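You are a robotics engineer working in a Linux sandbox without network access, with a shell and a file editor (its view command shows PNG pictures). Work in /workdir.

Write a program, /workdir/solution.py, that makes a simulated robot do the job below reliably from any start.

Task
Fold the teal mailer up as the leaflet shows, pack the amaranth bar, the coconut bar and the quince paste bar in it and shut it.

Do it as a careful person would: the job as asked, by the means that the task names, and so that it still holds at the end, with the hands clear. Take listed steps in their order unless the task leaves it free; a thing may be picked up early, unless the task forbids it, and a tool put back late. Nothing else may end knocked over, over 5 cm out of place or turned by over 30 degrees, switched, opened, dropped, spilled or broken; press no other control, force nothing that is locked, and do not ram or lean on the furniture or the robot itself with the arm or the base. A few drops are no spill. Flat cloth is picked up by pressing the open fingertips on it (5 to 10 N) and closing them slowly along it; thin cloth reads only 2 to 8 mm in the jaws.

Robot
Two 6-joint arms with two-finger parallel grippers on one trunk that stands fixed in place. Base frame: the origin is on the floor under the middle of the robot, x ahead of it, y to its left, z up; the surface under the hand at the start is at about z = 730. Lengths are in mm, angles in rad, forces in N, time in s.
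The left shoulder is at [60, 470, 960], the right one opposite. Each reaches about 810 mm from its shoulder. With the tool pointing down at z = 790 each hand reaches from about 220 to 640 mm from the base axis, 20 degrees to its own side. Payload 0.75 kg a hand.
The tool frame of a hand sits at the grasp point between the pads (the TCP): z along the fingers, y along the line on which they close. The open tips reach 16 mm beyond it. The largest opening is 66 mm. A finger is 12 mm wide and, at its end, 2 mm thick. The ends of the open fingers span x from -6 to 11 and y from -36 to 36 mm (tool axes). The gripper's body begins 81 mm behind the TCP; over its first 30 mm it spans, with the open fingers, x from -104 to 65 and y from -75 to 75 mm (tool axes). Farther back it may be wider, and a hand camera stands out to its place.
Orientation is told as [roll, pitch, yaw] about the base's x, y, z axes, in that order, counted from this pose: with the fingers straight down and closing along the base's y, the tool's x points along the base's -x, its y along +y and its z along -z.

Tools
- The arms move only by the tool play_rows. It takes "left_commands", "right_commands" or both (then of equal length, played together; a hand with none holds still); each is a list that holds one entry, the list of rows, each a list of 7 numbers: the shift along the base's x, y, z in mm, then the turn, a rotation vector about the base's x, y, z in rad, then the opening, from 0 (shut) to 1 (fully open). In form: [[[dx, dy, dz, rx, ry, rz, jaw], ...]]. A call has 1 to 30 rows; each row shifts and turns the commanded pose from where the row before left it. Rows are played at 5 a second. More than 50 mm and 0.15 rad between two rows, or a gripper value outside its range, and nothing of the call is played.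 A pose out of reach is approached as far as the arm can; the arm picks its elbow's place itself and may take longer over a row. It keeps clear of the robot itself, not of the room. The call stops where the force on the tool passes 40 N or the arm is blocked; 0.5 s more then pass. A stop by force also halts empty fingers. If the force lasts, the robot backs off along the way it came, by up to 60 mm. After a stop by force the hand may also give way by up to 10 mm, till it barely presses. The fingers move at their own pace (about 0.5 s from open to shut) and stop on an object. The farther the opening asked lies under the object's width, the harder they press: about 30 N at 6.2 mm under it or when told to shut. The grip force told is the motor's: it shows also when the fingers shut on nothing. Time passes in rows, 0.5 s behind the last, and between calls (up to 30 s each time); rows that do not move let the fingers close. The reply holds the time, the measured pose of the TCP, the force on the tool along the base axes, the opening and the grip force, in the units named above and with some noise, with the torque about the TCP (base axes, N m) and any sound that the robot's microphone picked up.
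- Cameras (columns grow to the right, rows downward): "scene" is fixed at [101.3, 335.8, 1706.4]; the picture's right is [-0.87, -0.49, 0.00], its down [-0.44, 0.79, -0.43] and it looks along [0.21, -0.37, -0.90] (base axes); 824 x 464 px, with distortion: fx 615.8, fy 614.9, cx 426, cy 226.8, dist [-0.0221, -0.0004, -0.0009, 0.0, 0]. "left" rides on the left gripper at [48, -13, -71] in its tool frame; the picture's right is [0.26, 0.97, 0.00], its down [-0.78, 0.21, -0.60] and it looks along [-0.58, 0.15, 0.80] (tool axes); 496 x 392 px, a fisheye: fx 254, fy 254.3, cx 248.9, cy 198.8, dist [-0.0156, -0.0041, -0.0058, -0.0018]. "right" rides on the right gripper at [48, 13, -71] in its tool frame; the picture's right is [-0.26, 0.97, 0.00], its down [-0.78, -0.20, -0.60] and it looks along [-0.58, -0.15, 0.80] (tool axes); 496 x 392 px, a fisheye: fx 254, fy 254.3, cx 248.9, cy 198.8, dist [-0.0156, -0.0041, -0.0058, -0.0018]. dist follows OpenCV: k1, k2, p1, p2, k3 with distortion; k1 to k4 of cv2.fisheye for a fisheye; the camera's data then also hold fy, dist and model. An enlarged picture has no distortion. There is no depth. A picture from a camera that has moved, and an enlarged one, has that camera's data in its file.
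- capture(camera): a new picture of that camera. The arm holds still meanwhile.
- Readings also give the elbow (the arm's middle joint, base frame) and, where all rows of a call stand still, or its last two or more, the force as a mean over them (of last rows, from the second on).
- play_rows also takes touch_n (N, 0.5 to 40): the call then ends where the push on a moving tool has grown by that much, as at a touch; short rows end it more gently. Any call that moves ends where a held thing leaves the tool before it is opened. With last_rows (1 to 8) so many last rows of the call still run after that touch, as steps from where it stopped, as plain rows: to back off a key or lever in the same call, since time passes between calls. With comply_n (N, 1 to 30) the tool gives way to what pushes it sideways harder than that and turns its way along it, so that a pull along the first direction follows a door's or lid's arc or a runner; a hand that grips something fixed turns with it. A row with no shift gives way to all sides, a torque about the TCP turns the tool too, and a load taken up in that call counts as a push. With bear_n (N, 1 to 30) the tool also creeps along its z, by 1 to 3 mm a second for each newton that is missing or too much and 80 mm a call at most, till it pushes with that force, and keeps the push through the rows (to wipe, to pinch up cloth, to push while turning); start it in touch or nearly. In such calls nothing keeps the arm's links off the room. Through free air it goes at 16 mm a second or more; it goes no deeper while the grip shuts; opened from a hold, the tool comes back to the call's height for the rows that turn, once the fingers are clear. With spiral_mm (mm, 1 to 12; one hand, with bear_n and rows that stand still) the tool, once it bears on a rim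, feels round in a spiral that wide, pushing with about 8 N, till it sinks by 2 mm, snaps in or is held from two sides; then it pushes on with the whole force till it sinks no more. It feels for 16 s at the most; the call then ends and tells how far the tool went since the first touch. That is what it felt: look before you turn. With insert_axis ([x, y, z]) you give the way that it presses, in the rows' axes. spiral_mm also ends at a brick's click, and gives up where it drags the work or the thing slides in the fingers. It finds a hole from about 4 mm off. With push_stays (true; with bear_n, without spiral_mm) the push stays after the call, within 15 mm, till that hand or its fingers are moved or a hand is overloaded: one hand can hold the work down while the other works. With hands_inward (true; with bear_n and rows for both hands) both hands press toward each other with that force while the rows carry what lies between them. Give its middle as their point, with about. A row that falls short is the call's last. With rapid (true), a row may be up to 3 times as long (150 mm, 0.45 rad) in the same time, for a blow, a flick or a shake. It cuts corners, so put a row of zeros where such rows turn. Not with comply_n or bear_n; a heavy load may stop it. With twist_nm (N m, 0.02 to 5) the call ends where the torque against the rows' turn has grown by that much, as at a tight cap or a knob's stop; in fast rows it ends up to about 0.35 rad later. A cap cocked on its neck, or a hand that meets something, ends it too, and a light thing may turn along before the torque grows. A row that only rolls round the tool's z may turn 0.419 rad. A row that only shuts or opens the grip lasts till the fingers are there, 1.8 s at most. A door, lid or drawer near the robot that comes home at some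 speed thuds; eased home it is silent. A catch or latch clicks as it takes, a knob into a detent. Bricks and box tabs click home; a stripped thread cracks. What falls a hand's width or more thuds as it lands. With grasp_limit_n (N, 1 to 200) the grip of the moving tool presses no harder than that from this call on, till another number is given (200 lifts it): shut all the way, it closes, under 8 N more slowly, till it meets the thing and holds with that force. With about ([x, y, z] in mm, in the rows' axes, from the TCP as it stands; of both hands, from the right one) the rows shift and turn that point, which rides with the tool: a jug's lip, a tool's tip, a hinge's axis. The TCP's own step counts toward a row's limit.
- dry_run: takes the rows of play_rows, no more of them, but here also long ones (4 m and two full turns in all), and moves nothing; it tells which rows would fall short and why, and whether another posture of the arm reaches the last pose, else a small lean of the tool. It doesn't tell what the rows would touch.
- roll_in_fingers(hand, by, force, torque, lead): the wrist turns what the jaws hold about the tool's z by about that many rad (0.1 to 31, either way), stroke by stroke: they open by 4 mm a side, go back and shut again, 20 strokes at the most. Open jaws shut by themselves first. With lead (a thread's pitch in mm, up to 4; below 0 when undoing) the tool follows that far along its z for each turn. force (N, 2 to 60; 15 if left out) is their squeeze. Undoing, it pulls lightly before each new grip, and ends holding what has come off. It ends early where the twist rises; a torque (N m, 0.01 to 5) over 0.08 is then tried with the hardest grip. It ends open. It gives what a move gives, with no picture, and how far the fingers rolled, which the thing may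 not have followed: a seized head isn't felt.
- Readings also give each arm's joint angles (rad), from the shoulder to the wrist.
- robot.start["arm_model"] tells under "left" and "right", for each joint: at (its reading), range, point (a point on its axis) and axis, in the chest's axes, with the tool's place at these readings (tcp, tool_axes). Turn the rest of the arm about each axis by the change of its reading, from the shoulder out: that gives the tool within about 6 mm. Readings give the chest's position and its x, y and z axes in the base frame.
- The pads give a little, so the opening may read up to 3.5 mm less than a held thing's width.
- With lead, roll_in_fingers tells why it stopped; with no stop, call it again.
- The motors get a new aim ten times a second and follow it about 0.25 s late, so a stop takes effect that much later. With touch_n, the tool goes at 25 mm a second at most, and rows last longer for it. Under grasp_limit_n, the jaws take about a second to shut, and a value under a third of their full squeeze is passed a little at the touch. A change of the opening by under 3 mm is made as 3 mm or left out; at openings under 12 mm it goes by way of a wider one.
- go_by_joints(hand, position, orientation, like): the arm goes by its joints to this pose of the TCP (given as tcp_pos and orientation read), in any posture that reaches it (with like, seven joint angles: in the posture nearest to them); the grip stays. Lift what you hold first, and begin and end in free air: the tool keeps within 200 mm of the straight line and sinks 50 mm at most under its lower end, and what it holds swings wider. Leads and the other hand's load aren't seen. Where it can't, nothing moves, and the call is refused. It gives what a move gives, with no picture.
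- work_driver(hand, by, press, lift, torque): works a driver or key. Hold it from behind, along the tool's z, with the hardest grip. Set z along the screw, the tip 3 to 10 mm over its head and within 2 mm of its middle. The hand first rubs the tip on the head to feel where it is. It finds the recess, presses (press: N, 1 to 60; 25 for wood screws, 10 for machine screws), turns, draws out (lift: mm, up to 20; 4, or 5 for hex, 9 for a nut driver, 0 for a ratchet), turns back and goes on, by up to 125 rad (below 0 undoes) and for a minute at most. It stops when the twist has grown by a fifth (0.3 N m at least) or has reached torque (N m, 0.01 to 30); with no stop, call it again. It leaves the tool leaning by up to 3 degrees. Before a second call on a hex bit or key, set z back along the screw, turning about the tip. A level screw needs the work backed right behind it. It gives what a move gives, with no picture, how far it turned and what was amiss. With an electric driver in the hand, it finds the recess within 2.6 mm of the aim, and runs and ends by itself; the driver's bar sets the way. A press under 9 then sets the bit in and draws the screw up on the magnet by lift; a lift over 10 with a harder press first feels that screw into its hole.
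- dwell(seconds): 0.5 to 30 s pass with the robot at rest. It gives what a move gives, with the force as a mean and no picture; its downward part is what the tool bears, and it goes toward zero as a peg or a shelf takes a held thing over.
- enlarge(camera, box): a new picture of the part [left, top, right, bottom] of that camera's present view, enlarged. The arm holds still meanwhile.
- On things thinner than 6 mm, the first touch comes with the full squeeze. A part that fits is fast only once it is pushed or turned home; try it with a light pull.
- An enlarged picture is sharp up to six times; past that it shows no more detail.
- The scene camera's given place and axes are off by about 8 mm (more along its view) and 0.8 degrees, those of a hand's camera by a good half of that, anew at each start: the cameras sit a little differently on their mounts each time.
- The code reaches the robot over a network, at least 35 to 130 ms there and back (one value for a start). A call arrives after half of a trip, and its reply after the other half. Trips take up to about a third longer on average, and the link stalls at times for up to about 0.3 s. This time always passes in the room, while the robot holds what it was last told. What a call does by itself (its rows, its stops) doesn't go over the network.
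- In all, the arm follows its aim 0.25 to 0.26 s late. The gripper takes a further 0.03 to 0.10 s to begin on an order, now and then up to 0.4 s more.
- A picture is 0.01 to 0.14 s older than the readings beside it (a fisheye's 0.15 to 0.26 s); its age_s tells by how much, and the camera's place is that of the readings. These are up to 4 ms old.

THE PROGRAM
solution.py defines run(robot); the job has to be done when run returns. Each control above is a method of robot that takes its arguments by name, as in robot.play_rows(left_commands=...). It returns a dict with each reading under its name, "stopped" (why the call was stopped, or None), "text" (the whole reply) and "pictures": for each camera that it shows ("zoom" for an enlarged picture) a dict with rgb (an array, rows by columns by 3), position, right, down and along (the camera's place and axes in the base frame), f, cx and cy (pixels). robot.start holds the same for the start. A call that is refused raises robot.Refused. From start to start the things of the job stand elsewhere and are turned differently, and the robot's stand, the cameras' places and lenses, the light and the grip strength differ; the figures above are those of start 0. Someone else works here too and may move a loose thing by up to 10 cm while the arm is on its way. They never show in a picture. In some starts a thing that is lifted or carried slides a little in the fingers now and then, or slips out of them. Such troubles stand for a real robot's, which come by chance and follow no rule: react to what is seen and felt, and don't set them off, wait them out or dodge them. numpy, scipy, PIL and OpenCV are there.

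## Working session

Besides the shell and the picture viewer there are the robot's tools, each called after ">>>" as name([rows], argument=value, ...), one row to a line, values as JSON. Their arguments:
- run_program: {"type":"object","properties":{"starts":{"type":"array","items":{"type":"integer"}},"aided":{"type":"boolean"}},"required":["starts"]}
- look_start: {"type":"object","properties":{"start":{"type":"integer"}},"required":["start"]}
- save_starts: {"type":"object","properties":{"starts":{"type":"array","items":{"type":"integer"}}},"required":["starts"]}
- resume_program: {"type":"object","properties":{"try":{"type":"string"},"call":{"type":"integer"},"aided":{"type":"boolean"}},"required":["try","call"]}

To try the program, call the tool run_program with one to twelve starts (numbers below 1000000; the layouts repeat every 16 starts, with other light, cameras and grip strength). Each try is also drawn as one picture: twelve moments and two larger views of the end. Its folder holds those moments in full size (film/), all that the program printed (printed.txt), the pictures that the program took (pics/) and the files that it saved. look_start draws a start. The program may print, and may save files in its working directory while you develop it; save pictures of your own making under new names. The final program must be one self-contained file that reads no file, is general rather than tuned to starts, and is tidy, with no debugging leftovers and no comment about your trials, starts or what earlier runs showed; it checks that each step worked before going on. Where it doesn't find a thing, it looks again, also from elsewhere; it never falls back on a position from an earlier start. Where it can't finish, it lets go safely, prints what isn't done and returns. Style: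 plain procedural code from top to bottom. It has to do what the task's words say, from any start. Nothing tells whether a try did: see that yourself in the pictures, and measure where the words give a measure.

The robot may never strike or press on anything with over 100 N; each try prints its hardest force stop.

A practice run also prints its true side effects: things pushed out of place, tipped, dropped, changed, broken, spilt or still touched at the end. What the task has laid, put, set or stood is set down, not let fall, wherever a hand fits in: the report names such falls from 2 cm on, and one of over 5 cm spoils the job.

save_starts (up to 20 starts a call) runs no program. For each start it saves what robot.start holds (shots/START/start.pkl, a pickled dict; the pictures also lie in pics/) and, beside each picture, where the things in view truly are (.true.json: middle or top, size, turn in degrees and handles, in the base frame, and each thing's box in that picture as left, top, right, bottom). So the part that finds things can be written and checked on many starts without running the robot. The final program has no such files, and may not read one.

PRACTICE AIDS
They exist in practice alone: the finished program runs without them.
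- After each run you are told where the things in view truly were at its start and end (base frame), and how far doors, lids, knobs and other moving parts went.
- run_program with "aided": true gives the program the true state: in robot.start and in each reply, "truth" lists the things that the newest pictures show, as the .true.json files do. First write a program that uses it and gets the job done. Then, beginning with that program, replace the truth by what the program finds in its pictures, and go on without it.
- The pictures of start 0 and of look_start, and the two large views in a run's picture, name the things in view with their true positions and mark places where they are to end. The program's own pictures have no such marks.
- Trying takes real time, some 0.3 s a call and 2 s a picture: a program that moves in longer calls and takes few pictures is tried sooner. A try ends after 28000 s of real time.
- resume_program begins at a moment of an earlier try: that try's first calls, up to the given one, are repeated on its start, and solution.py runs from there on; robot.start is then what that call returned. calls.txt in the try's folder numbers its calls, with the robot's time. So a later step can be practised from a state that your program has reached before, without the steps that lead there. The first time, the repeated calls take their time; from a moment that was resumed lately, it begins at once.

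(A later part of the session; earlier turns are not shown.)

>>> run_program(starts=[41,43,45,64,161,162,163,167,168,169,170,174], aided=true)

```text
start 41: the program ran to its end; ended at 1302 s after 686 calls; force stops 0; side effects: none; picture: runs/081_start41/film.png
truly, at the start (base frame, mm): teal mailer middle [394.0, -193.0, 731.0], turned -84.0 degrees; amaranth bar middle [535.0, 47.0, 738.0], turned 80.0 degrees; teal mailer inside top [398.0, -193.0, 733.0], turned -84.0 degrees; coconut bar middle [418.0, 49.0, 738.0], turned -9.0 degrees; quince paste bar middle [642.0, 87.0, 738.0], turned 117.0 degrees; teal mailer right outer wall middle [406.0, -306.0, 731.0], turned to -0.0 degrees (shut 90.0, open 0.0); teal mailer front wall middle [314.0, -202.0, 731.0], turned to 0.0 degrees (shut 90.0, open 0.0); teal mailer right front ear middle [325.0, -303.0, 731.0], turned to -0.0 degrees (shut 90.0, open 0.0); teal mailer back wall middle [475.0, -185.0, 731.0], turned to -0.0 degrees (shut 90.0, open 0.0); teal mailer right wall top middle [409.0, -338.0, 731.0], turned to -0.0 degrees (shut 90.0, open 0.0); teal mailer right back ear middle [484.0, -287.0, 731.0], turned to 0.0 degrees (shut 90.0, open 0.0); teal mailer right inner wall middle [413.0, -370.0, 731.0], turned to -0.0 degrees (shut 90.0, open 0.0); teal mailer left outer wall middle [382.0, -81.0, 731.0], turned to -0.0 degrees (shut 90.0, open 0.0); teal mailer right lid wing middle [563.0, -269.0, 731.0], turned to 0.0 degrees (shut 90.0, open 0.0); teal mailer lid middle [553.0, -176.0, 731.0], turned to -0.0 degrees (shut 90.0, open 0.0); teal mailer left front ear middle [304.0, -100.0, 731.0], turned to -0.0 degrees (shut 90.0, open 0.0)
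truly, at the end (base frame, mm): teal mailer middle [378.0, -35.0, 731.0], turned -89.0 degrees; amaranth bar middle [374.0, -44.0, 741.0], turned 91.0 degrees; teal mailer inside top [382.0, -35.0, 733.0], turned -89.0 degrees; coconut bar middle [378.0, -37.0, 757.0], turned -88.0 degrees; quince paste bar middle [375.0, -42.0, 773.0], turned 92.0 degrees; teal mailer right wall top middle [379.0, -115.0, 791.0], turned to 81.3 degrees (shut 90.0, open 0.0); folded t-shirt middle [433.0, -485.0, 761.0], turned -89.0 degrees; teal mailer left wall top middle [376.0, 45.0, 791.0], turned to 90.0 degrees (shut 90.0, open 0.0); teal mailer right outer wall middle [379.0, -119.0, 761.0], turned to 89.6 degrees (shut 90.0, open 0.0); teal mailer right front ear middle [350.0, -116.0, 760.0], turned to 89.4 degrees (shut 90.0, open 0.0); teal mailer right inner wall middle [379.0, -112.0, 763.0], turned to 97.9 degrees (shut 90.0, open 0.0); teal mailer right lid wing middle [380.0, -105.0, 767.0], turned to 96.2 degrees (shut 90.0, open 0.0); teal mailer right back ear middle [408.0, -115.0, 759.0], turned to 89.5 degrees (shut 90.0, open 0.0); folded t-shirt middle [425.0, -493.0, 740.0], turned -91.0 degrees; teal mailer left outer wall middle [376.0, 48.0, 761.0], turned to 89.5 degrees (shut 90.0, open 0.0); teal mailer left front ear middle [347.0, 44.0, 760.0], turned to 89.4 degrees (shut 90.0, open 0.0)
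truly, parts that move: teal mailer right outer wall turns from 90 (shut) to 0 (open) degrees: -0 at the start, -0 to 90.5 on the way, 89.6 at the end; teal mailer front wall turns from 90 (shut) to 0 (open) degrees: 0 at the start, 0 to 137.5 on the way, 89.1 at the end; teal mailer right front ear turns from 90 (shut) to 0 (open) degrees: -0 at the start, -5.5 to 149.1 on the way, 89.4 at the end; teal mailer back wall turns from 90 (shut) to 0 (open) degrees: -0 at the start, -0 to 94.9 on the way, 90.7 at the end; teal mailer right wall top turns from 90 (shut) to 0 (open) degrees: -0 at the start, -1.2 to 99.4 on the way, 81.3 at the end; teal mailer right back ear turns from 90 (shut) to 0 (open) degrees: 0 at the start, -1.2 to 147.2 on the way, 89.5 at the end; teal mailer right inner wall turns from 90 (shut) to 0 (open) degrees: -0 at the start, -0 to 108.7 on the way, 97.9 at the end; teal mailer left outer wall turns from 90 (shut) to 0 (open) degrees: -0 at the start, -0 to 90.7 on the way, 89.5 at the end

start 43: the program ran to its end; ended at 1334 s after 670 calls; force stops 0; side effects: none; picture: runs/081_start43/film.png
truly, at the start (base frame, mm): teal mailer middle [365.0, -45.0, 731.0], turned -114.0 degrees; amaranth bar middle [546.0, 122.0, 738.0], turned -85.0 degrees; teal mailer inside top [369.0, -47.0, 733.0], turned -114.0 degrees; coconut bar middle [341.0, 176.0, 738.0], turned -9.0 degrees; quince paste bar middle [637.0, 127.0, 738.0], turned 133.0 degrees; teal mailer right back ear middle [395.0, -171.0, 731.0], turned to 0.0 degrees (shut 90.0, open 0.0); teal mailer back wall middle [439.0, -78.0, 731.0], turned to -0.0 degrees (shut 90.0, open 0.0); teal mailer right outer wall middle [319.0, -148.0, 731.0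], turned to -0.0 degrees (shut 90.0, open 0.0); teal mailer right lid wing middle [473.0, -196.0, 731.0], turned to 0.0 degrees (shut 90.0, open 0.0); teal mailer right wall top middle [305.0, -178.0, 731.0], turned to -0.0 degrees (shut 90.0, open 0.0); teal mailer lid middle [511.0, -111.0, 731.0], turned to -0.0 degrees (shut 90.0, open 0.0); teal mailer right inner wall middle [292.0, -207.0, 731.0], turned to -0.0 degrees (shut 90.0, open 0.0); teal mailer left inner wall middle [439.0, 117.0, 731.0], turned to -0.0 degrees (shut 90.0, open 0.0); teal mailer right front ear middle [250.0, -105.0, 731.0], turned to -0.0 degrees (shut 90.0, open 0.0); teal mailer left front ear middle [335.0, 81.0, 731.0], turned to -0.0 degrees (shut 90.0, open 0.0); teal mailer front wall middle [292.0, -12.0, 731.0], turned to 0.0 degrees (shut 90.0, open 0.0)
truly, at the end (base frame, mm): teal mailer middle [345.0, -1.0, 732.0], turned -119.0 degrees; amaranth bar middle [341.0, -5.0, 741.0], turned -118.0 degrees; teal mailer inside top [349.0, -3.0, 733.0], turned -119.0 degrees; coconut bar middle [341.0, -8.0, 757.0], turned -119.0 degrees; quince paste bar middle [340.0, -9.0, 773.0], turned 61.0 degrees; teal mailer right wall top middle [307.0, -72.0, 791.0], turned to 80.7 degrees (shut 90.0, open 0.0); teal mailer right front ear middle [281.0, -57.0, 760.0], turned to 89.4 degrees (shut 90.0, open 0.0); teal mailer right inner wall middle [308.0, -68.0, 763.0], turned to 98.5 degrees (shut 90.0, open 0.0); teal mailer right outer wall middle [305.0, -75.0, 761.0], turned to 89.6 degrees (shut 90.0, open 0.0); teal mailer front wall middle [300.0, 24.0, 761.0], turned to 89.4 degrees (shut 90.0, open 0.0); teal mailer right lid wing middle [348.0, -82.0, 844.0], turned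 to 97.5 degrees (shut 90.0, open 0.0); teal mailer right back ear middle [332.0, -86.0, 760.0], turned to 89.5 degrees (shut 90.0, open 0.0); teal mailer lid middle [399.0, -31.0, 839.0], turned to -12.1 degrees (shut 90.0, open 0.0); teal mailer back wall middle [390.0, -26.0, 761.0], turned to 90.1 degrees (shut 90.0, open 0.0); teal mailer tuck flap middle [389.0, -25.0, 901.0], turned to 72.4 degrees (shut 90.0, open 0.0); teal mailer left wall top middle [384.0, 69.0, 790.0], turned to 94.9 degrees (shut 90.0, open 0.0)
truly, parts that move: teal mailer right back ear turns from 90 (shut) to 0 (open) degrees: 0 at the start, -1.2 to 146.4 on the way, 89.5 at the end; teal mailer back wall turns from 90 (shut) to 0 (open) degrees: -0 at the start, -0 to 93.3 on the way, 90.1 at the end; teal mailer right outer wall turns from 90 (shut) to 0 (open) degrees: -0 at the start, -0 to 90.5 on the way, 89.6 at the end; teal mailer right lid wing turns from 90 (shut) to 0 (open) degrees: 0 at the start, 0 to 162.8 on the way, 97.5 at the end; teal mailer right wall top turns from 90 (shut) to 0 (open) degrees: -0 at the start, -0.1 to 98.6 on the way, 80.7 at the end; teal mailer lid turns from 90 (shut) to 0 (open) degrees: -0 at the start, -83.1 to 24.2 on the way, -12.1 at the end; teal mailer right inner wall turns from 90 (shut) to 0 (open) degrees: -0 at the start, -0 to 109.3 on the way, 98.5 at the end; teal mailer left inner wall turns from 90 (shut) to 0 (open) degrees: -0 at the start, -0 to 110 on the way, 84.4 at the end
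shut the lid: the right camera does not see the mailer as it should lie
shut the lid: a move was cut short (out of reach)
shut the lid: a move was cut short (out of reach)
shut the lid: a move was cut short (out of reach)
shut the lid: a move was cut short (out of reach)

start 45: the program ran to its end; ended at 1328 s after 697 calls; force stops 0; side effects: none; picture: runs/081_start45/film.png
truly, at the start (base frame, mm): teal mailer middle [391.0, -138.0, 731.0], turned -117.0 degrees; amaranth bar middle [449.0, 93.0, 738.0], turned 7.0 degrees; teal mailer inside top [394.0, -140.0, 733.0], turned -117.0 degrees; coconut bar middle [302.0, 123.0, 738.0], turned -92.0 degrees; quince paste bar middle [443.0, 161.0, 738.0], turned -13.0 degrees; teal mailer left front ear middle [366.0, -11.0, 731.0], turned to -0.0 degrees (shut 90.0, open 0.0); teal mailer left inner wall middle [471.0, 20.0, 731.0], turned to -0.0 degrees (shut 90.0, open 0.0); teal mailer right front ear middle [274.0, -194.0, 731.0], turned to -0.0 degrees (shut 90.0, open 0.0); teal mailer left wall top middle [457.0, -8.0, 731.0], turned to -0.0 degrees (shut 90.0, open 0.0); teal mailer front wall middle [319.0, -102.0, 731.0], turned to 0.0 degrees (shut 90.0, open 0.0); teal mailer right outer wall middle [340.0, -239.0, 731.0], turned to -0.0 degrees (shut 90.0, open 0.0); teal mailer left outer wall middle [442.0, -38.0, 731.0], turned to -0.0 degrees (shut 90.0, open 0.0); teal mailer right wall top middle [325.0, -269.0, 731.0], turned to -0.0 degrees (shut 90.0, open 0.0); teal mailer right inner wall middle [310.0, -297.0, 731.0], turned to -0.0 degrees (shut 90.0, open 0.0); teal mailer right back ear middle [415.0, -266.0, 731.0], turned to 0.0 degrees (shut 90.0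, open 0.0); teal mailer back wall middle [463.0, -175.0, 731.0], turned to -0.0 degrees (shut 90.0, open 0.0)
truly, at the end (base frame, mm): teal mailer middle [370.0, -32.0, 731.0], turned -89.0 degrees; amaranth bar middle [369.0, -39.0, 757.0], turned -89.0 degrees; teal mailer inside top [374.0, -32.0, 733.0], turned -89.0 degrees; coconut bar middle [369.0, -41.0, 773.0], turned -90.0 degrees; quince paste bar middle [369.0, -39.0, 741.0], turned -89.0 degrees; folded t-shirt middle [383.0, -435.0, 761.0], turned -89.0 degrees; folded t-shirt middle [375.0, -443.0, 740.0], turned -91.0 degrees; teal mailer right wall top middle [371.0, -112.0, 791.0], turned to 83.5 degrees (shut 90.0, open 0.0); teal mailer left wall top middle [369.0, 48.0, 791.0], turned to 82.4 degrees (shut 90.0, open 0.0); teal mailer right outer wall middle [371.0, -116.0, 761.0], turned to 89.6 degrees (shut 90.0, open 0.0); teal mailer right front ear middle [342.0, -112.0, 760.0], turned to 89.4 degrees (shut 90.0, open 0.0); teal mailer right inner wall middle [371.0, -108.0, 763.0], turned to 95.7 degrees (shut 90.0, open 0.0); teal mailer right lid wing middle [372.0, -101.0, 767.0], turned to 97.0 degrees (shut 90.0, open 0.0); teal mailer right back ear middle [399.0, -112.0, 759.0], turned to 89.5 degrees (shut 90.0, open 0.0); teal mailer left outer wall middle [369.0, 51.0, 761.0], turned to 89.6 degrees (shut 90.0, open 0.0); teal mailer left front ear middle [340.0, 48.0, 760.0], turned to 89.4 degrees (shut 90.0, open 0.0)
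truly, parts that move: teal mailer left front ear turns from 90 (shut) to 0 (open) degrees: -0 at the start, -10.2 to 145.4 on the way, 89.4 at the end; teal mailer left inner wall turns from 90 (shut) to 0 (open) degrees: -0 at the start, -0 to 108.3 on the way, 96.8 at the end; teal mailer right front ear turns from 90 (shut) to 0 (open) degrees: -0 at the start, -10.2 to 145.8 on the way, 89.4 at the end; teal mailer left wall top turns from 90 (shut) to 0 (open) degrees: -0 at the start, -0.1 to 92.9 on the way, 82.4 at the end; teal mailer front wall turns from 90 (shut) to 0 (open) degrees: 0 at the start, 0 to 139.7 on the way, 89.1 at the end; teal mailer right outer wall turns from 90 (shut) to 0 (open) degrees: -0 at the start, -0 to 90.5 on the way, 89.6 at the end; teal mailer left outer wall turns from 90 (shut) to 0 (open) degrees: -0 at the start, -0 to 90.5 on the way, 89.6 at the end; teal mailer right wall top turns from 90 (shut) to 0 (open) degrees: -0 at the start, -0.4 to 98.5 on the way, 83.5 at the end
make room on the table: the amaranth bar has been moved

start 64: the program ran to its end; ended at 1261 s after 660 calls; force stops 0; side effects: none; picture: runs/081_start64/film.png
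truly, at the start (base frame, mm): teal mailer middle [243.0, -29.0, 731.0], turned -93.0 degrees; amaranth bar middle [468.0, 235.0, 738.0], turned 36.0 degrees; teal mailer inside top [247.0, -29.0, 733.0], turned -93.0 degrees; coconut bar middle [345.0, 233.0, 738.0], turned -76.0 degrees; quince paste bar middle [437.0, 145.0, 738.0], turned -8.0 degrees; teal mailer back wall middle [324.0, -34.0, 731.0], turned to -0.0 degrees (shut 90.0, open 0.0); teal mailer left inner wall middle [253.0, 148.0, 731.0], turned to -0.0 degrees (shut 90.0, open 0.0); teal mailer left back ear middle [328.0, 69.0, 731.0], turned to 0.0 degrees (shut 90.0, open 0.0); teal mailer left wall top middle [251.0, 116.0, 731.0], turned to -0.0 degrees (shut 90.0, open 0.0); teal mailer lid middle [404.0, -38.0, 731.0], turned to -0.0 degrees (shut 90.0, open 0.0); teal mailer right back ear middle [317.0, -136.0, 731.0], turned to 0.0 degrees (shut 90.0, open 0.0); teal mailer left outer wall middle [249.0, 84.0, 731.0], turned to -0.0 degrees (shut 90.0, open 0.0); teal mailer right outer wall middle [237.0, -142.0, 731.0], turned to -0.0 degrees (shut 90.0, open 0.0); teal mailer front wall middle [163.0, -25.0, 731.0], turned to -0.0 degrees (shut 90.0, open 0.0); teal mailer left lid wing middle [409.0, 55.0, 731.0], turned to 0.0 degrees (shut 90.0, open 0.0); teal mailer right lid wing middle [399.0, -131.0, 731.0], turned to 0.0 degrees (shut 90.0, open 0.0)
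truly, at the end (base frame, mm): teal mailer middle [385.0, -30.0, 731.0], turned -89.0 degrees; amaranth bar middle [383.0, -36.0, 757.0], turned -89.0 degrees; teal mailer inside top [389.0, -30.0, 733.0], turned -89.0 degrees; coconut bar middle [386.0, -34.0, 741.0], turned -89.0 degrees; quince paste bar middle [382.0, -34.0, 773.0], turned -89.0 degrees; folded t-shirt middle [333.0, -385.0, 761.0], turned -89.0 degrees; folded t-shirt middle [325.0, -393.0, 740.0], turned -91.0 degrees; teal mailer right wall top middle [387.0, -110.0, 791.0], turned to 80.4 degrees (shut 90.0, open 0.0); teal mailer left wall top middle [383.0, 50.0, 791.0], turned to 88.2 degrees (shut 90.0, open 0.0); teal mailer right outer wall middle [387.0, -114.0, 761.0], turned to 89.6 degrees (shut 90.0, open 0.0); teal mailer right front ear middle [357.0, -111.0, 760.0], turned to 89.4 degrees (shut 90.0, open 0.0); teal mailer left outer wall middle [383.0, 53.0, 761.0], turned to 89.5 degrees (shut 90.0, open 0.0); teal mailer right inner wall middle [387.0, -107.0, 763.0], turned to 98.8 degrees (shut 90.0, open 0.0); teal mailer right lid wing middle [388.0, -100.0, 767.0], turned to 95.9 degrees (shut 90.0, open 0.0); teal mailer left front ear middle [354.0, 49.0, 760.0], turned to 89.4 degrees (shut 90.0, open 0.0); teal mailer left inner wall middle [383.0, 46.0, 762.0], turned to 91.1 degrees (shut 90.0, open 0.0)
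truly, parts that move: teal mailer back wall turns from 90 (shut) to 0 (open) degrees: -0 at the start, -0 to 94.5 on the way, 90.5 at the end; teal mailer left inner wall turns from 90 (shut) to 0 (open) degrees: -0 at the start, -0 to 109.4 on the way, 91.1 at the end; teal mailer left back ear turns from 90 (shut) to 0 (open) degrees: 0 at the start, -7.7 to 150.8 on the way, 89.5 at the end; teal mailer left wall top turns from 90 (shut) to 0 (open) degrees: -0 at the start, -0.1 to 91 on the way, 88.2 at the end; teal mailer lid turns from 90 (shut) to 0 (open) degrees: -0 at the start, -83.5 to 91.4 on the way, 91.3 at the end; teal mailer right back ear turns from 90 (shut) to 0 (open) degrees: 0 at the start, -1.1 to 146.1 on the way, 89.5 at the end; teal mailer left outer wall turns from 90 (shut) to 0 (open) degrees: -0 at the start, -0 to 90.6 on the way, 89.5 at the end; teal mailer right outer wall turns from 90 (shut) to 0 (open) degrees: -0 at the start, -0 to 90.5 on the way, 89.6 at the end

start 161: the program ran to its end; ended at 1301 s after 675 calls; force stops 0; side effects: none; picture: runs/081_start161/film.png
truly, at the start (base frame, mm): teal mailer middle [412.0, -172.0, 731.0], turned -144.0 degrees; amaranth bar middle [414.0, 88.0, 738.0], turned -7.0 degrees; teal mailer inside top [414.0, -175.0, 733.0], turned -144.0 degrees; coconut bar middle [298.0, 120.0, 738.0], turned 11.0 degrees; quince paste bar middle [559.0, 105.0, 738.0], turned -37.0 degrees; teal mailer back wall middle [459.0, -238.0, 731.0], turned to -0.0 degrees (shut 90.0, open 0.0); teal mailer right back ear middle [376.0, -296.0, 731.0], turned to 0.0 degrees (shut 90.0, open 0.0); teal mailer lid middle [506.0, -302.0, 731.0], turned to -0.0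 degrees (shut 90.0, open 0.0); teal mailer right lid wing middle [430.0, -357.0, 731.0], turned to 0.0 degrees (shut 90.0, open 0.0); teal mailer right outer wall middle [320.0, -238.0, 731.0], turned to -0.0 degrees (shut 90.0, open 0.0); teal mailer left back ear middle [542.0, -176.0, 731.0], turned to 0.0 degrees (shut 90.0, open 0.0); teal mailer right wall top middle [294.0, -257.0, 731.0], turned to -0.0 degrees (shut 90.0, open 0.0); teal mailer left lid wing middle [582.0, -247.0, 731.0], turned to 0.0 degrees (shut 90.0, open 0.0); teal mailer left outer wall middle [504.0, -106.0, 731.0], turned to -0.0 degrees (shut 90.0, open 0.0); teal mailer front wall middle [365.0, -106.0, 731.0], turned to 0.0 degrees (shut 90.0, open 0.0); teal mailer tuck flap middle [550.0, -363.0, 731.0], turned to -0.0 degrees (shut 90.0, open 0.0)
truly, at the end (base frame, mm): teal mailer middle [375.0, -34.0, 732.0], turned -89.0 degrees; amaranth bar middle [376.0, -41.0, 773.0], turned -89.0 degrees; teal mailer inside top [379.0, -34.0, 733.0], turned -89.0 degrees; coconut bar middle [373.0, -42.0, 741.0], turned -89.0 degrees; quince paste bar middle [374.0, -42.0, 757.0], turned -89.0 degrees; folded t-shirt middle [383.0, -485.0, 761.0], turned -89.0 degrees; teal mailer right wall top middle [376.0, -114.0, 791.0], turned to 81.1 degrees (shut 90.0, open 0.0); teal mailer left wall top middle [374.0, 46.0, 790.0], turned to 94.8 degrees (shut 90.0, open 0.0); folded t-shirt middle [375.0, -493.0, 740.0], turned -91.0 degrees; teal mailer right outer wall middle [376.0, -117.0, 761.0], turned to 89.6 degrees (shut 90.0, open 0.0); teal mailer right inner wall middle [376.0, -110.0, 763.0], turned to 98.1 degrees (shut 90.0, open 0.0); teal mailer left outer wall middle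 [374.0, 50.0, 761.0], turned to 89.6 degrees (shut 90.0, open 0.0); teal mailer right lid wing middle [377.0, -103.0, 767.0], turned to 97.8 degrees (shut 90.0, open 0.0); teal mailer left front ear middle [345.0, 46.0, 760.0], turned to 89.4 degrees (shut 90.0, open 0.0); teal mailer left inner wall middle [374.0, 43.0, 761.0], turned to 84.4 degrees (shut 90.0, open 0.0); teal mailer left lid wing middle [375.0, 37.0, 767.0], turned to 93.4 degrees (shut 90.0, open 0.0)
truly, parts that move: teal mailer back wall turns from 90 (shut) to 0 (open) degrees: -0 at the start, -0 to 94.3 on the way, 90.4 at the end; teal mailer right back ear turns from 90 (shut) to 0 (open) degrees: 0 at the start, -1.1 to 149.8 on the way, 89.5 at the end; teal mailer lid turns from 90 (shut) to 0 (open) degrees: -0 at the start, -82.5 to 91.4 on the way, 91.3 at the end; teal mailer right lid wing turns from 90 (shut) to 0 (open) degrees: 0 at the start, 0 to 163.9 on the way, 97.8 at the end; teal mailer right outer wall turns from 90 (shut) to 0 (open) degrees: -0 at the start, -0 to 90.5 on the way, 89.6 at the end; teal mailer left back ear turns from 90 (shut) to 0 (open) degrees: 0 at the start, -7.9 to 155.7 on the way, 89.4 at the end; teal mailer right wall top turns from 90 (shut) to 0 (open) degrees: -0 at the start, -0.1 to 98.6 on the way, 81.1 at the end; teal mailer left lid wing turns from 90 (shut) to 0 (open) degrees: 0 at the start, 0 to 156 on the way, 93.4 at the end
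shut the lid: the lid does not stay forward

start 162: the program ran to its end; ended at 1280 s after 663 calls; force stops 0; side effects: none; picture: runs/081_start162/film.png
truly, at the start (base frame, mm): teal mailer middle [337.0, -115.0, 731.0], turned -56.0 degrees; amaranth bar middle [429.0, 137.0, 738.0], turned 8.0 degrees; teal mailer inside top [340.0, -113.0, 733.0], turned -56.0 degrees; coconut bar middle [301.0, 150.0, 738.0], turned 9.0 degrees; quince paste bar middle [605.0, 141.0, 738.0], turned -95.0 degrees; teal mailer right outer wall middle [400.0, -209.0, 731.0], turned to -0.0 degrees (shut 90.0, open 0.0); teal mailer right wall top middle [418.0, -236.0, 731.0], turned to -0.0 degrees (shut 90.0, open 0.0); teal mailer right front ear middle [328.0, -244.0, 731.0], turned to -0.0 degrees (shut 90.0, open 0.0); teal mailer right back ear middle [460.0, -156.0, 731.0], turned to 0.0 degrees (shut 90.0, open 0.0); teal mailer right inner wall middle [436.0, -263.0, 731.0], turned to -0.0 degrees (shut 90.0, open 0.0); teal mailer front wall middle [270.0, -160.0, 731.0], turned to 0.0 degrees (shut 90.0, open 0.0); teal mailer back wall middle [404.0, -70.0, 731.0], turned to -0.0 degrees (shut 90.0, open 0.0); teal mailer right lid wing middle [522.0, -103.0, 731.0], turned to 0.0 degrees (shut 90.0, open 0.0); teal mailer lid middle [470.0, -26.0, 731.0], turned to -0.0 degrees (shut 90.0, open 0.0); teal mailer left outer wall middle [274.0, -21.0, 731.0], turned to -0.0 degrees (shut 90.0, open 0.0); teal mailer left front ear middle [213.0, -74.0, 731.0], turned to -0.0 degrees (shut 90.0, open 0.0)
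truly, at the end (base frame, mm): teal mailer middle [375.0, -37.0, 732.0], turned -90.0 degrees; amaranth bar middle [372.0, -43.0, 741.0], turned -89.0 degrees; teal mailer inside top [379.0, -37.0, 733.0], turned -90.0 degrees; coconut bar middle [373.0, -44.0, 757.0], turned -89.0 degrees; quince paste bar middle [374.0, -47.0, 773.0], turned -90.0 degrees; folded t-shirt middle [383.0, -435.0, 761.0], turned -89.0 degrees; folded t-shirt middle [375.0, -443.0, 740.0], turned -91.0 degrees; teal mailer right wall top middle [376.0, -118.0, 791.0], turned to 84.0 degrees (shut 90.0, open 0.0); teal mailer left wall top middle [374.0, 43.0, 790.0], turned to 94.8 degrees (shut 90.0, open 0.0); teal mailer right outer wall middle [376.0, -121.0, 761.0], turned to 89.6 degrees (shut 90.0, open 0.0); teal mailer right front ear middle [346.0, -118.0, 760.0], turned to 89.4 degrees (shut 90.0, open 0.0); teal mailer right inner wall middle [376.0, -114.0, 763.0], turned to 95.2 degrees (shut 90.0, open 0.0); teal mailer right lid wing middle [377.0, -107.0, 767.0], turned to 97.6 degrees (shut 90.0, open 0.0); teal mailer right back ear middle [404.0, -117.0, 759.0], turned to 89.5 degrees (shut 90.0, open 0.0); teal mailer left outer wall middle [374.0, 46.0, 761.0], turned to 89.6 degrees (shut 90.0, open 0.0); teal mailer left front ear middle [345.0, 42.0, 760.0], turned to 89.4 degrees (shut 90.0, open 0.0)
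truly, parts that move: teal mailer right outer wall turns from 90 (shut) to 0 (open) degrees: -0 at the start, -0.1 to 90.5 on the way, 89.6 at the end; teal mailer right wall top turns from 90 (shut) to 0 (open) degrees: -0 at the start, -0.1 to 98.5 on the way, 84 at the end; teal mailer right front ear turns from 90 (shut) to 0 (open) degrees: -0 at the start, -8.6 to 146.9 on the way, 89.4 at the end; teal mailer right back ear turns from 90 (shut) to 0 (open) degrees: 0 at the start, -1.1 to 145.8 on the way, 89.5 at the end; teal mailer right inner wall turns from 90 (shut) to 0 (open) degrees: -0 at the start, -0 to 108.9 on the way, 95.2 at the end; teal mailer front wall turns from 90 (shut) to 0 (open) degrees: 0 at the start, 0 to 139 on the way, 89.1 at the end; teal mailer back wall turns from 90 (shut) to 0 (open) degrees: -0 at the start, -0 to 94.6 on the way, 90.7 at the end; teal mailer right lid wing turns from 90 (shut) to 0 (open) degrees: 0 at the start, 0 to 163.1 on the way, 97.6 at the end
make room on the table: the amaranth bar has been moved

start 163: the program ran to its end; ended at 1309 s after 630 calls; force stops 0; side effects: none; picture: runs/081_start163/film.png
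truly, at the start (base frame, mm): teal mailer middle [349.0, -111.0, 731.0], turned -68.0 degrees; amaranth bar middle [469.0, 162.0, 738.0], turned -83.0 degrees; teal mailer inside top [352.0, -110.0, 733.0], turned -68.0 degrees; coconut bar middle [371.0, 143.0, 738.0], turned 134.0 degrees; quince paste bar middle [570.0, 154.0, 738.0], turned 21.0 degrees; teal mailer left inner wall middle [281.0, 54.0, 731.0], turned to -0.0 degrees (shut 90.0, open 0.0); teal mailer left back ear middle [383.0, 14.0, 731.0], turned to 0.0 degrees (shut 90.0, open 0.0); teal mailer left lid wing middle [462.0, 36.0, 731.0], turned to 0.0 degrees (shut 90.0, open 0.0); teal mailer left wall top middle [293.0, 24.0, 731.0], turned to -0.0 degrees (shut 90.0, open 0.0); teal mailer left outer wall middle [306.0, -6.0, 731.0], turned to -0.0 degrees (shut 90.0, open 0.0); teal mailer left front ear middle [236.0, -46.0, 731.0], turned to -0.0 degrees (shut 90.0, open 0.0); teal mailer front wall middle [274.0, -142.0, 731.0], turned to 0.0 degrees (shut 90.0, open 0.0); teal mailer lid middle [497.0, -50.0, 731.0], turned to -0.0 degrees (shut 90.0, open 0.0); teal mailer back wall middle [424.0, -80.0, 731.0], turned to -0.0 degrees (shut 90.0, open 0.0); teal mailer right front ear middle [314.0, -236.0, 731.0], turned to -0.0 degrees (shut 90.0, open 0.0); teal mailer tuck flap middle [567.0, -22.0, 731.0], turned to -0.0 degrees (shut 90.0, open 0.0)
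truly, at the end (base frame, mm): teal mailer middle [380.0, -39.0, 732.0], turned -89.0 degrees; amaranth bar middle [375.0, -41.0, 757.0], turned -89.0 degrees; teal mailer inside top [384.0, -39.0, 733.0], turned -89.0 degrees; coconut bar middle [380.0, -39.0, 773.0], turned 91.0 degrees; quince paste bar middle [380.0, -43.0, 741.0], turned -89.0 degrees; folded t-shirt middle [383.0, -435.0, 761.0], turned -89.0 degrees; folded t-shirt middle [375.0, -443.0, 740.0], turned -91.0 degrees; teal mailer right wall top middle [381.0, -119.0, 791.0], turned to 81.6 degrees (shut 90.0, open 0.0); teal mailer left wall top middle [378.0, 41.0, 790.0], turned to 94.9 degrees (shut 90.0, open 0.0); teal mailer right outer wall middle [381.0, -122.0, 761.0], turned to 89.6 degrees (shut 90.0, open 0.0); teal mailer right front ear middle [352.0, -119.0, 760.0], turned to 89.4 degrees (shut 90.0, open 0.0); teal mailer right inner wall middle [381.0, -115.0, 763.0], turned to 97.6 degrees (shut 90.0, open 0.0); teal mailer right lid wing middle [382.0, -108.0, 767.0], turned to 96.4 degrees (shut 90.0, open 0.0); teal mailer right back ear middle [410.0, -118.0, 759.0], turned to 89.5 degrees (shut 90.0, open 0.0); teal mailer left outer wall middle [378.0, 45.0, 761.0], turned to 89.6 degrees (shut 90.0, open 0.0); teal mailer left front ear middle [349.0, 41.0, 760.0], turned to 89.4 degrees (shut 90.0, open 0.0)
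truly, parts that move: teal mailer left inner wall turns from 90 (shut) to 0 (open) degrees: -0 at the start, -0 to 98.8 on the way, 84.4 at the end; teal mailer left back ear turns from 90 (shut) to 0 (open) degrees: 0 at the start, -12.9 to 153.2 on the way, 89.5 at the end; teal mailer left lid wing turns from 90 (shut) to 0 (open) degrees: 0 at the start, 0 to 161.3 on the way, 96.6 at the end; teal mailer left wall top turns from 90 (shut) to 0 (open) degrees: -0 at the start, -0.1 to 97.9 on the way, 94.9 at the end; teal mailer left outer wall turns from 90 (shut) to 0 (open) degrees: -0 at the start, -1.2 to 90.5 on the way, 89.6 at the end; teal mailer left front ear turns from 90 (shut) to 0 (open) degrees: -0 at the start, -13.2 to 140.2 on the way, 89.4 at the end; teal mailer front wall turns from 90 (shut) to 0 (open) degrees: 0 at the start, 0 to 141.2 on the way, 89.1 at the end; teal mailer lid turns from 90 (shut) to 0 (open) degrees: -0 at the start, -80.7 to 91.4 on the way, 91.4 at the end
raise the back: the right camera does not see the mailer as it should lie

start 167: the program ran to its end; ended at 1177 s after 614 calls; force stops 0; side effects: none; picture: runs/081_start167/film.png
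truly, at the start (base frame, mm): teal mailer middle [331.0, -114.0, 731.0], turned -60.0 degrees; amaranth bar middle [432.0, 159.0, 738.0], turned -179.0 degrees; teal mailer inside top [334.0, -112.0, 733.0], turned -60.0 degrees; coconut bar middle [312.0, 124.0, 738.0], turned -46.0 degrees; quince paste bar middle [577.0, 141.0, 738.0], turned -154.0 degrees; teal mailer front wall middle [261.0, -155.0, 731.0], turned to 0.0 degrees (shut 90.0, open 0.0); teal mailer back wall middle [401.0, -73.0, 731.0], turned to -0.0 degrees (shut 90.0, open 0.0); teal mailer left outer wall middle [274.0, -16.0, 731.0], turned to -0.0 degrees (shut 90.0, open 0.0); teal mailer right outer wall middle [388.0, -212.0, 731.0], turned to -0.0 degrees (shut 90.0, open 0.0); teal mailer left front ear middle [211.0, -66.0, 731.0], turned to -0.0 degrees (shut 90.0, open 0.0); teal mailer left back ear middle [348.0, 14.0, 731.0], turned to 0.0 degrees (shut 90.0, open 0.0); teal mailer right front ear middle [313.0, -243.0, 731.0], turned to -0.0 degrees (shut 90.0, open 0.0); teal mailer right back ear middle [451.0, -163.0, 731.0], turned to 0.0 degrees (shut 90.0, open 0.0); teal mailer left wall top middle [258.0, 12.0, 731.0], turned to -0.0 degrees (shut 90.0, open 0.0); teal mailer right wall top middle [404.0, -240.0, 731.0], turned to -0.0 degrees (shut 90.0, open 0.0); teal mailer lid middle [470.0, -34.0, 731.0], turned to -0.0 degrees (shut 90.0, open 0.0)
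truly, at the end (base frame, mm): teal mailer middle [376.0, -42.0, 731.0], turned -90.0 degrees; amaranth bar middle [374.0, -52.0, 757.0], turned 90.0 degrees; teal mailer inside top [380.0, -42.0, 733.0], turned -90.0 degrees; coconut bar middle [375.0, -48.0, 773.0], turned -89.0 degrees; quince paste bar middle [372.0, -44.0, 741.0], turned 90.0 degrees; folded t-shirt middle [383.0, -435.0, 761.0], turned -89.0 degrees; folded t-shirt middle [375.0, -443.0, 740.0], turned -91.0 degrees; teal mailer right wall top middle [375.0, -122.0, 791.0], turned to 81.7 degrees (shut 90.0, open 0.0); teal mailer left wall top middle [376.0, 39.0, 791.0], turned to 84.1 degrees (shut 90.0, open 0.0); teal mailer right outer wall middle [375.0, -125.0, 761.0], turned to 89.6 degrees (shut 90.0, open 0.0); teal mailer right front ear middle [346.0, -122.0, 760.0], turned to 89.4 degrees (shut 90.0, open 0.0); teal mailer right inner wall middle [375.0, -118.0, 763.0], turned to 97.5 degrees (shut 90.0, open 0.0); teal mailer right lid wing middle [376.0, -111.0, 767.0], turned to 96.7 degrees (shut 90.0, open 0.0); teal mailer left outer wall middle [376.0, 42.0, 761.0], turned to 89.6 degrees (shut 90.0, open 0.0); teal mailer right back ear middle [404.0, -122.0, 759.0], turned to 89.5 degrees (shut 90.0, open 0.0); teal mailer left front ear middle [347.0, 39.0, 760.0], turned to 89.4 degrees (shut 90.0, open 0.0)
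truly, parts that move: teal mailer front wall turns from 90 (shut) to 0 (open) degrees: 0 at the start, 0 to 139.4 on the way, 89.1 at the end; teal mailer back wall turns from 90 (shut) to 0 (open) degrees: -0 at the start, -0 to 94.3 on the way, 90.7 at the end; teal mailer left outer wall turns from 90 (shut) to 0 (open) degrees: -0 at the start, -0 to 90.7 on the way, 89.6 at the end; teal mailer right outer wall turns from 90 (shut) to 0 (open) degrees: -0 at the start, -0.1 to 90.5 on the way, 89.6 at the end; teal mailer left front ear turns from 90 (shut) to 0 (open) degrees: -0 at the start, -9.5 to 147.3 on the way, 89.4 at the end; teal mailer left back ear turns from 90 (shut) to 0 (open) degrees: 0 at the start, -8.5 to 152.6 on the way, 89.5 at the end; teal mailer right front ear turns from 90 (shut) to 0 (open) degrees: -0 at the start, -9.5 to 146.5 on the way, 89.4 at the end; teal mailer right back ear turns from 90 (shut) to 0 (open) degrees: 0 at the start, -1.1 to 145 on the way, 89.5 at the end

start 168: the program ran to its end; ended at 1234 s after 661 calls; force stops 0; side effects: none; picture: runs/081_start168/film.png
truly, at the start (base frame, mm): teal mailer middle [353.0, -95.0, 731.0], turned -106.0 degrees; amaranth bar middle [435.0, 161.0, 738.0], turned -10.0 degrees; teal mailer inside top [357.0, -96.0, 733.0], turned -106.0 degrees; coconut bar middle [302.0, 189.0, 738.0], turned 3.0 degrees; quince paste bar middle [572.0, 83.0, 738.0], turned -107.0 degrees; teal mailer right outer wall middle [323.0, -204.0, 731.0], turned to -0.0 degrees (shut 90.0, open 0.0); teal mailer right front ear middle [249.0, -173.0, 731.0], turned to -0.0 degrees (shut 90.0, open 0.0); teal mailer right wall top middle [314.0, -236.0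, 731.0], turned to -0.0 degrees (shut 90.0, open 0.0); teal mailer front wall middle [276.0, -74.0, 731.0], turned to 0.0 degrees (shut 90.0, open 0.0); teal mailer right back ear middle [402.0, -215.0, 731.0], turned to 0.0 degrees (shut 90.0, open 0.0); teal mailer back wall middle [432.0, -117.0, 731.0], turned to -0.0 degrees (shut 90.0, open 0.0); teal mailer right inner wall middle [306.0, -267.0, 731.0], turned to -0.0 degrees (shut 90.0, open 0.0); teal mailer left inner wall middle [401.0, 76.0, 731.0], turned to -0.0 degrees (shut 90.0, open 0.0); teal mailer left front ear middle [304.0, 25.0, 731.0], turned to -0.0 degrees (shut 90.0, open 0.0); teal mailer left wall top middle [393.0, 45.0, 731.0], turned to -0.0 degrees (shut 90.0, open 0.0); teal mailer left outer wall middle [384.0, 14.0, 731.0], turned to -0.0 degrees (shut 90.0, open 0.0)
truly, at the end (base frame, mm): teal mailer middle [378.0, -32.0, 731.0], turned -90.0 degrees; amaranth bar middle [375.0, -36.0, 757.0], turned -89.0 degrees; teal mailer inside top [382.0, -32.0, 733.0], turned -90.0 degrees; coconut bar middle [376.0, -39.0, 773.0], turned -89.0 degrees; quince paste bar middle [376.0, -37.0, 741.0], turned -90.0 degrees; folded t-shirt middle [383.0, -435.0, 761.0], turned -89.0 degrees; folded t-shirt middle [375.0, -443.0, 740.0], turned -91.0 degrees; teal mailer right wall top middle [378.0, -112.0, 791.0], turned to 81.4 degrees (shut 90.0, open 0.0); teal mailer left wall top middle [377.0, 49.0, 791.0], turned to 80.9 degrees (shut 90.0, open 0.0); teal mailer right outer wall middle [378.0, -115.0, 761.0], turned to 89.6 degrees (shut 90.0, open 0.0); teal mailer right front ear middle [348.0, -112.0, 760.0], turned to 89.4 degrees (shut 90.0, open 0.0); teal mailer right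 inner wall middle [378.0, -108.0, 763.0], turned to 97.8 degrees (shut 90.0, open 0.0); teal mailer right lid wing middle [379.0, -102.0, 767.0], turned to 94.4 degrees (shut 90.0, open 0.0); teal mailer left outer wall middle [377.0, 52.0, 761.0], turned to 89.6 degrees (shut 90.0, open 0.0); teal mailer right back ear middle [406.0, -112.0, 759.0], turned to 89.5 degrees (shut 90.0, open 0.0); teal mailer left front ear middle [348.0, 48.0, 760.0], turned to 89.4 degrees (shut 90.0, open 0.0)
truly, parts that move: teal mailer right outer wall turns from 90 (shut) to 0 (open) degrees: -0 at the start, -0 to 90.5 on the way, 89.6 at the end; teal mailer right front ear turns from 90 (shut) to 0 (open) degrees: -0 at the start, -7.6 to 152.3 on the way, 89.4 at the end; teal mailer right wall top turns from 90 (shut) to 0 (open) degrees: -0 at the start, -0.1 to 99.6 on the way, 81.4 at the end; teal mailer front wall turns from 90 (shut) to 0 (open) degrees: 0 at the start, 0 to 138.5 on the way, 89.1 at the end; teal mailer right back ear turns from 90 (shut) to 0 (open) degrees: 0 at the start, -1.1 to 145.3 on the way, 89.5 at the end; teal mailer back wall turns from 90 (shut) to 0 (open) degrees: -0 at the start, -0 to 95 on the way, 90.6 at the end; teal mailer right inner wall turns from 90 (shut) to 0 (open) degrees: -0 at the start, -0.1 to 108.5 on the way, 97.8 at the end; teal mailer left inner wall turns from 90 (shut) to 0 (open) degrees: -0 at the start, -0 to 108.8 on the way, 98.3 at the end

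start 169: the program ran to its end; ended at 1279 s after 690 calls; force stops 0; side effects: none; picture: runs/081_start169/film.png
truly, at the start (base frame, mm): teal mailer middle [394.0, -193.0, 731.0], turned -84.0 degrees; amaranth bar middle [535.0, 47.0, 738.0], turned 80.0 degrees; teal mailer inside top [398.0, -193.0, 733.0], turned -84.0 degrees; coconut bar middle [418.0, 49.0, 738.0], turned -9.0 degrees; quince paste bar middle [642.0, 87.0, 738.0], turned 117.0 degrees; teal mailer front wall middle [314.0, -202.0, 731.0], turned to 0.0 degrees (shut 90.0, open 0.0); teal mailer back wall middle [474.0, -185.0, 731.0], turned to -0.0 degrees (shut 90.0, open 0.0); teal mailer left outer wall middle [382.0, -81.0, 731.0], turned to -0.0 degrees (shut 90.0, open 0.0); teal mailer left front ear middle [304.0, -100.0, 731.0], turned to -0.0 degrees (shut 90.0, open 0.0); teal mailer right outer wall middle [406.0, -306.0, 731.0], turned to -0.0 degrees (shut 90.0, open 0.0); teal mailer right front ear middle [325.0, -304.0, 731.0], turned to -0.0 degrees (shut 90.0, open 0.0); teal mailer left back ear middle [462.0, -83.0, 731.0], turned to 0.0 degrees (shut 90.0, open 0.0); teal mailer left wall top middle [378.0, -48.0, 731.0], turned to -0.0 degrees (shut 90.0, open 0.0); teal mailer right back ear middle [484.0, -287.0, 731.0], turned to 0.0 degrees (shut 90.0, open 0.0); teal mailer right wall top middle [409.0, -338.0, 731.0], turned to -0.0 degrees (shut 90.0, open 0.0); teal mailer left inner wall middle [375.0, -16.0, 731.0], turned to -0.0 degrees (shut 90.0, open 0.0)
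truly, at the end (base frame, mm): teal mailer middle [376.0, -33.0, 732.0], turned -90.0 degrees; amaranth bar middle [374.0, -41.0, 741.0], turned 90.0 degrees; teal mailer inside top [380.0, -33.0, 733.0], turned -90.0 degrees; coconut bar middle [375.0, -41.0, 757.0], turned -90.0 degrees; quince paste bar middle [377.0, -39.0, 773.0], turned 91.0 degrees; teal mailer right wall top middle [376.0, -113.0, 791.0], turned to 82.1 degrees (shut 90.0, open 0.0); teal mailer left wall top middle [375.0, 48.0, 790.0], turned to 94.9 degrees (shut 90.0, open 0.0); folded t-shirt middle [433.0, -486.0, 761.0], turned -89.0 degrees; teal mailer right outer wall middle [376.0, -116.0, 761.0], turned to 89.6 degrees (shut 90.0, open 0.0); teal mailer right front ear middle [347.0, -113.0, 760.0], turned to 89.4 degrees (shut 90.0, open 0.0); teal mailer left outer wall middle [375.0, 51.0, 761.0], turned to 89.6 degrees (shut 90.0, open 0.0); teal mailer right inner wall middle [376.0, -109.0, 763.0], turned to 97.1 degrees (shut 90.0, open 0.0); teal mailer left front ear middle [346.0, 47.0, 760.0], turned to 89.4 degrees (shut 90.0, open 0.0); teal mailer right lid wing middle [377.0, -103.0, 767.0], turned to 95.1 degrees (shut 90.0, open 0.0); folded t-shirt middle [425.0, -494.0, 740.0], turned -91.0 degrees; teal mailer left inner wall middle [375.0, 44.0, 761.0], turned to 84.4 degrees (shut 90.0, open 0.0)
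truly, parts that move: teal mailer front wall turns from 90 (shut) to 0 (open) degrees: 0 at the start, 0 to 140.6 on the way, 89.1 at the end; teal mailer back wall turns from 90 (shut) to 0 (open) degrees: -0 at the start, -0 to 94 on the way, 90.3 at the end; teal mailer left outer wall turns from 90 (shut) to 0 (open) degrees: -0 at the start, -0 to 90.5 on the way, 89.6 at the end; teal mailer left front ear turns from 90 (shut) to 0 (open) degrees: -0 at the start, -12 to 142.5 on the way, 89.4 at the end; teal mailer right outer wall turns from 90 (shut) to 0 (open) degrees: -0 at the start, -0 to 90.5 on the way, 89.6 at the end; teal mailer right front ear turns from 90 (shut) to 0 (open) degrees: -0 at the start, -12 to 149.7 on the way, 89.4 at the end; teal mailer left back ear turns from 90 (shut) to 0 (open) degrees: 0 at the start, -7.2 to 155 on the way, 89.4 at the end; teal mailer left wall top turns from 90 (shut) to 0 (open) degrees: -0 at the start, -0.8 to 95.1 on the way, 94.9 at the end
pack the third bar: the quince paste bar is not in the fingers

start 170: the program ran to its end; ended at 1499 s after 762 calls; force stops 0; side effects: none; picture: runs/081_start170/film.png
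truly, at the start (base frame, mm): teal mailer middle [424.0, -62.0, 731.0], turned 160.0 degrees; amaranth bar middle [550.0, 112.0, 738.0], turned -71.0 degrees; teal mailer inside top [423.0, -66.0, 733.0], turned 160.0 degrees; coconut bar middle [402.0, 129.0, 738.0], turned 141.0 degrees; quince paste bar middle [631.0, 82.0, 738.0], turned 107.0 degrees; teal mailer right back ear middle [301.0, -102.0, 731.0], turned to 0.0 degrees (shut 90.0, open 0.0); teal mailer back wall middle [397.0, -139.0, 731.0], turned to -0.0 degrees (shut 90.0, open 0.0); teal mailer right outer wall middle [318.0, -23.0, 731.0], turned to -0.0 degrees (shut 90.0, open 0.0); teal mailer right wall top middle [288.0, -12.0, 731.0], turned to -0.0 degrees (shut 90.0, open 0.0); teal mailer right lid wing middle [281.0, -181.0, 731.0], turned to 0.0 degrees (shut 90.0, open 0.0); teal mailer lid middle [369.0, -213.0, 731.0], turned to -0.0 degrees (shut 90.0, open 0.0); teal mailer right inner wall middle [258.0, -1.0, 731.0], turned to -0.0 degrees (shut 90.0, open 0.0); teal mailer right front ear middle [356.0, 48.0, 731.0], turned to -0.0 degrees (shut 90.0, open 0.0); teal mailer front wall middle [452.0, 13.0, 731.0], turned to 0.0 degrees (shut 90.0, open 0.0); teal mailer left back ear middle [493.0, -172.0, 731.0], turned to 0.0 degrees (shut 90.0, open 0.0); teal mailer tuck flap middle [343.0, -284.0, 731.0], turned to -0.0 degrees (shut 90.0, open 0.0)
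truly, at the end (base frame, mm): teal mailer middle [373.0, -34.0, 731.0], turned -90.0 degrees; amaranth bar middle [373.0, -43.0, 757.0], turned -89.0 degrees; teal mailer inside top [377.0, -34.0, 733.0], turned -90.0 degrees; coconut bar middle [367.0, -39.0, 741.0], turned 91.0 degrees; folded t-shirt middle [383.0, -485.0, 761.0], turned -89.0 degrees; teal mailer right wall top middle [373.0, -114.0, 791.0], turned to 86.8 degrees (shut 90.0, open 0.0); teal mailer left wall top middle [372.0, 46.0, 791.0], turned to 85.7 degrees (shut 90.0, open 0.0); folded t-shirt middle [375.0, -493.0, 740.0], turned -91.0 degrees; teal mailer right outer wall middle [373.0, -118.0, 761.0], turned to 89.5 degrees (shut 90.0, open 0.0); teal mailer right front ear middle [344.0, -115.0, 760.0], turned to 89.4 degrees (shut 90.0, open 0.0); teal mailer right inner wall middle [373.0, -111.0, 762.0], turned to 92.5 degrees (shut 90.0, open 0.0); teal mailer right lid wing middle [374.0, -104.0, 767.0], turned to 95.0 degrees (shut 90.0, open 0.0); teal mailer left outer wall middle [372.0, 49.0, 761.0], turned to 89.5 degrees (shut 90.0, open 0.0); teal mailer left front ear middle [343.0, 46.0, 760.0], turned to 89.4 degrees (shut 90.0, open 0.0); teal mailer left inner wall middle [372.0, 42.0, 762.0], turned to 93.6 degrees (shut 90.0, open 0.0); teal mailer left lid wing middle [373.0, 37.0, 767.0], turned to 93.3 degrees (shut 90.0, open 0.0)
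truly, parts that move: teal mailer right back ear turns from 90 (shut) to 0 (open) degrees: 0 at the start, -1.2 to 148.3 on the way, 89.5 at the end; teal mailer back wall turns from 90 (shut) to 0 (open) degrees: -0 at the start, -0 to 93 on the way, 90.3 at the end; teal mailer right outer wall turns from 90 (shut) to 0 (open) degrees: -0 at the start, -0 to 90.5 on the way, 89.5 at the end; teal mailer right wall top turns from 90 (shut) to 0 (open) degrees: -0 at the start, -0.1 to 98.6 on the way, 86.8 at the end; teal mailer right lid wing turns from 90 (shut) to 0 (open) degrees: 0 at the start, 0 to 159 on the way, 95 at the end; teal mailer lid turns from 90 (shut) to 0 (open) degrees: -0 at the start, -79.1 to 91.4 on the way, 91.3 at the end; teal mailer right inner wall turns from 90 (shut) to 0 (open) degrees: -0 at the start, -0 to 108.9 on the way, 92.5 at the end; teal mailer right front ear turns from 90 (shut) to 0 (open) degrees: -0 at the start, -8.3 to 142.5 on the way, 89.4 at the end
roll the left side over: a move was cut short (out of reach)
pack the second bar: the amaranth bar has been moved
pack the second bar: a move was cut short (stopped in row 2 (left hand): the held thing left the tool; the commanded pose is now the measured one)

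start 174: the program ran to its end; ended at 1382 s after 704 calls; force stops 0; side effects: gift box left roll is still touched; picture: runs/081_start174/film.png
truly, at the start (base frame, mm): teal mailer middle [438.0, -93.0, 731.0], turned -130.0 degrees; amaranth bar middle [334.0, 78.0, 738.0], turned -100.0 degrees; teal mailer inside top [441.0, -96.0, 733.0], turned -130.0 degrees; coconut bar middle [259.0, 122.0, 738.0], turned 108.0 degrees; quince paste bar middle [597.0, 139.0, 738.0], turned 160.0 degrees; teal mailer left front ear middle [443.0, 36.0, 731.0], turned to -0.0 degrees (shut 90.0, open 0.0); teal mailer right front ear middle [311.0, -120.0, 731.0], turned to -0.0 degrees (shut 90.0, open 0.0); teal mailer front wall middle [376.0, -41.0, 731.0], turned to 0.0 degrees (shut 90.0, open 0.0); teal mailer right outer wall middle [365.0, -180.0, 731.0], turned to -0.0 degrees (shut 90.0, open 0.0); teal mailer right wall top middle [344.0, -205.0, 731.0], turned to -0.0 degrees (shut 90.0, open 0.0); teal mailer right inner wall middle [323.0, -229.0, 731.0], turned to -0.0 degrees (shut 90.0, open 0.0); teal mailer right back ear middle [433.0, -223.0, 731.0], turned to 0.0 degrees (shut 90.0, open 0.0); teal mailer left outer wall middle [511.0, -7.0, 731.0], turned to -0.0 degrees (shut 90.0, open 0.0); teal mailer left wall top middle [532.0, 18.0, 731.0], turned to -0.0 degrees (shut 90.0, open 0.0); teal mailer back wall middle [500.0, -146.0, 731.0], turned to -0.0 degrees (shut 90.0, open 0.0); teal mailer left inner wall middle [553.0, 42.0, 731.0], turned to -0.0 degrees (shut 90.0, open 0.0)
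truly, at the end (base frame, mm): teal mailer middle [361.0, -28.0, 732.0], turned -89.0 degrees; amaranth bar middle [357.0, -35.0, 757.0], turned -89.0 degrees; coconut bar middle [355.0, -31.0, 741.0], turned 91.0 degrees; quince paste bar middle [361.0, -35.0, 773.0], turned 91.0 degrees; teal mailer left wall top middle [360.0, 53.0, 790.0], turned to 94.8 degrees (shut 90.0, open 0.0); teal mailer left lid wing middle [374.0, 43.0, 830.0], turned to 94.2 degrees (shut 90.0, open 0.0); teal mailer left outer wall middle [360.0, 56.0, 761.0], turned to 89.5 degrees (shut 90.0, open 0.0); teal mailer left inner wall middle [360.0, 49.0, 761.0], turned to 84.4 degrees (shut 90.0, open 0.0); teal mailer left front ear middle [331.0, 52.0, 760.0], turned to 89.4 degrees (shut 90.0, open 0.0); teal mailer lid middle [395.0, -27.0, 837.0], turned to 19.9 degrees (shut 90.0, open 0.0); teal mailer back wall middle [413.0, -27.0, 761.0], turned to 90.3 degrees (shut 90.0, open 0.0); teal mailer front wall middle [309.0, -28.0, 761.0], turned to 89.5 degrees (shut 90.0, open 0.0); teal mailer tuck flap middle [352.0, -28.0, 881.0], turned to 77.1 degrees (shut 90.0, open 0.0); teal mailer right lid wing middle [376.0, -97.0, 830.0], turned to 96.4 degrees (shut 90.0, open 0.0); teal mailer right wall top middle [363.0, -108.0, 791.0], turned to 85.5 degrees (shut 90.0, open 0.0); teal mailer right inner wall middle [363.0, -104.0, 762.0], turned to 93.8 degrees (shut 90.0, open 0.0)
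truly, parts that move: teal mailer left front ear turns from 90 (shut) to 0 (open) degrees: -0 at the start, -8.9 to 142.1 on the way, 89.4 at the end; teal mailer right front ear turns from 90 (shut) to 0 (open) degrees: -0 at the start, -8.9 to 148.2 on the way, 89.4 at the end; teal mailer front wall turns from 90 (shut) to 0 (open) degrees: 0 at the start, 0 to 139.1 on the way, 89.5 at the end; teal mailer right outer wall turns from 90 (shut) to 0 (open) degrees: -0 at the start, -0 to 90.5 on the way, 89.5 at the end; teal mailer right wall top turns from 90 (shut) to 0 (open) degrees: -0 at the start, -0.4 to 98.6 on the way, 85.5 at the end; teal mailer right inner wall turns from 90 (shut) to 0 (open) degrees: -0 at the start, -0 to 108.9 on the way, 93.8 at the end; teal mailer right back ear turns from 90 (shut) to 0 (open) degrees: 0 at the start, -1.1 to 145.4 on the way, 89.4 at the end; teal mailer left outer wall turns from 90 (shut) to 0 (open) degrees: -0 at the start, -0.1 to 91 on the way, 89.5 at the end
shut the lid: something is in the way of the lid
shut the lid: a place is out of the right arm's reach
shut the lid: a place is out of the right arm's reach
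shut the lid: a place is out of the right arm's reach
shut the lid: a place is out of the right arm's reach
```

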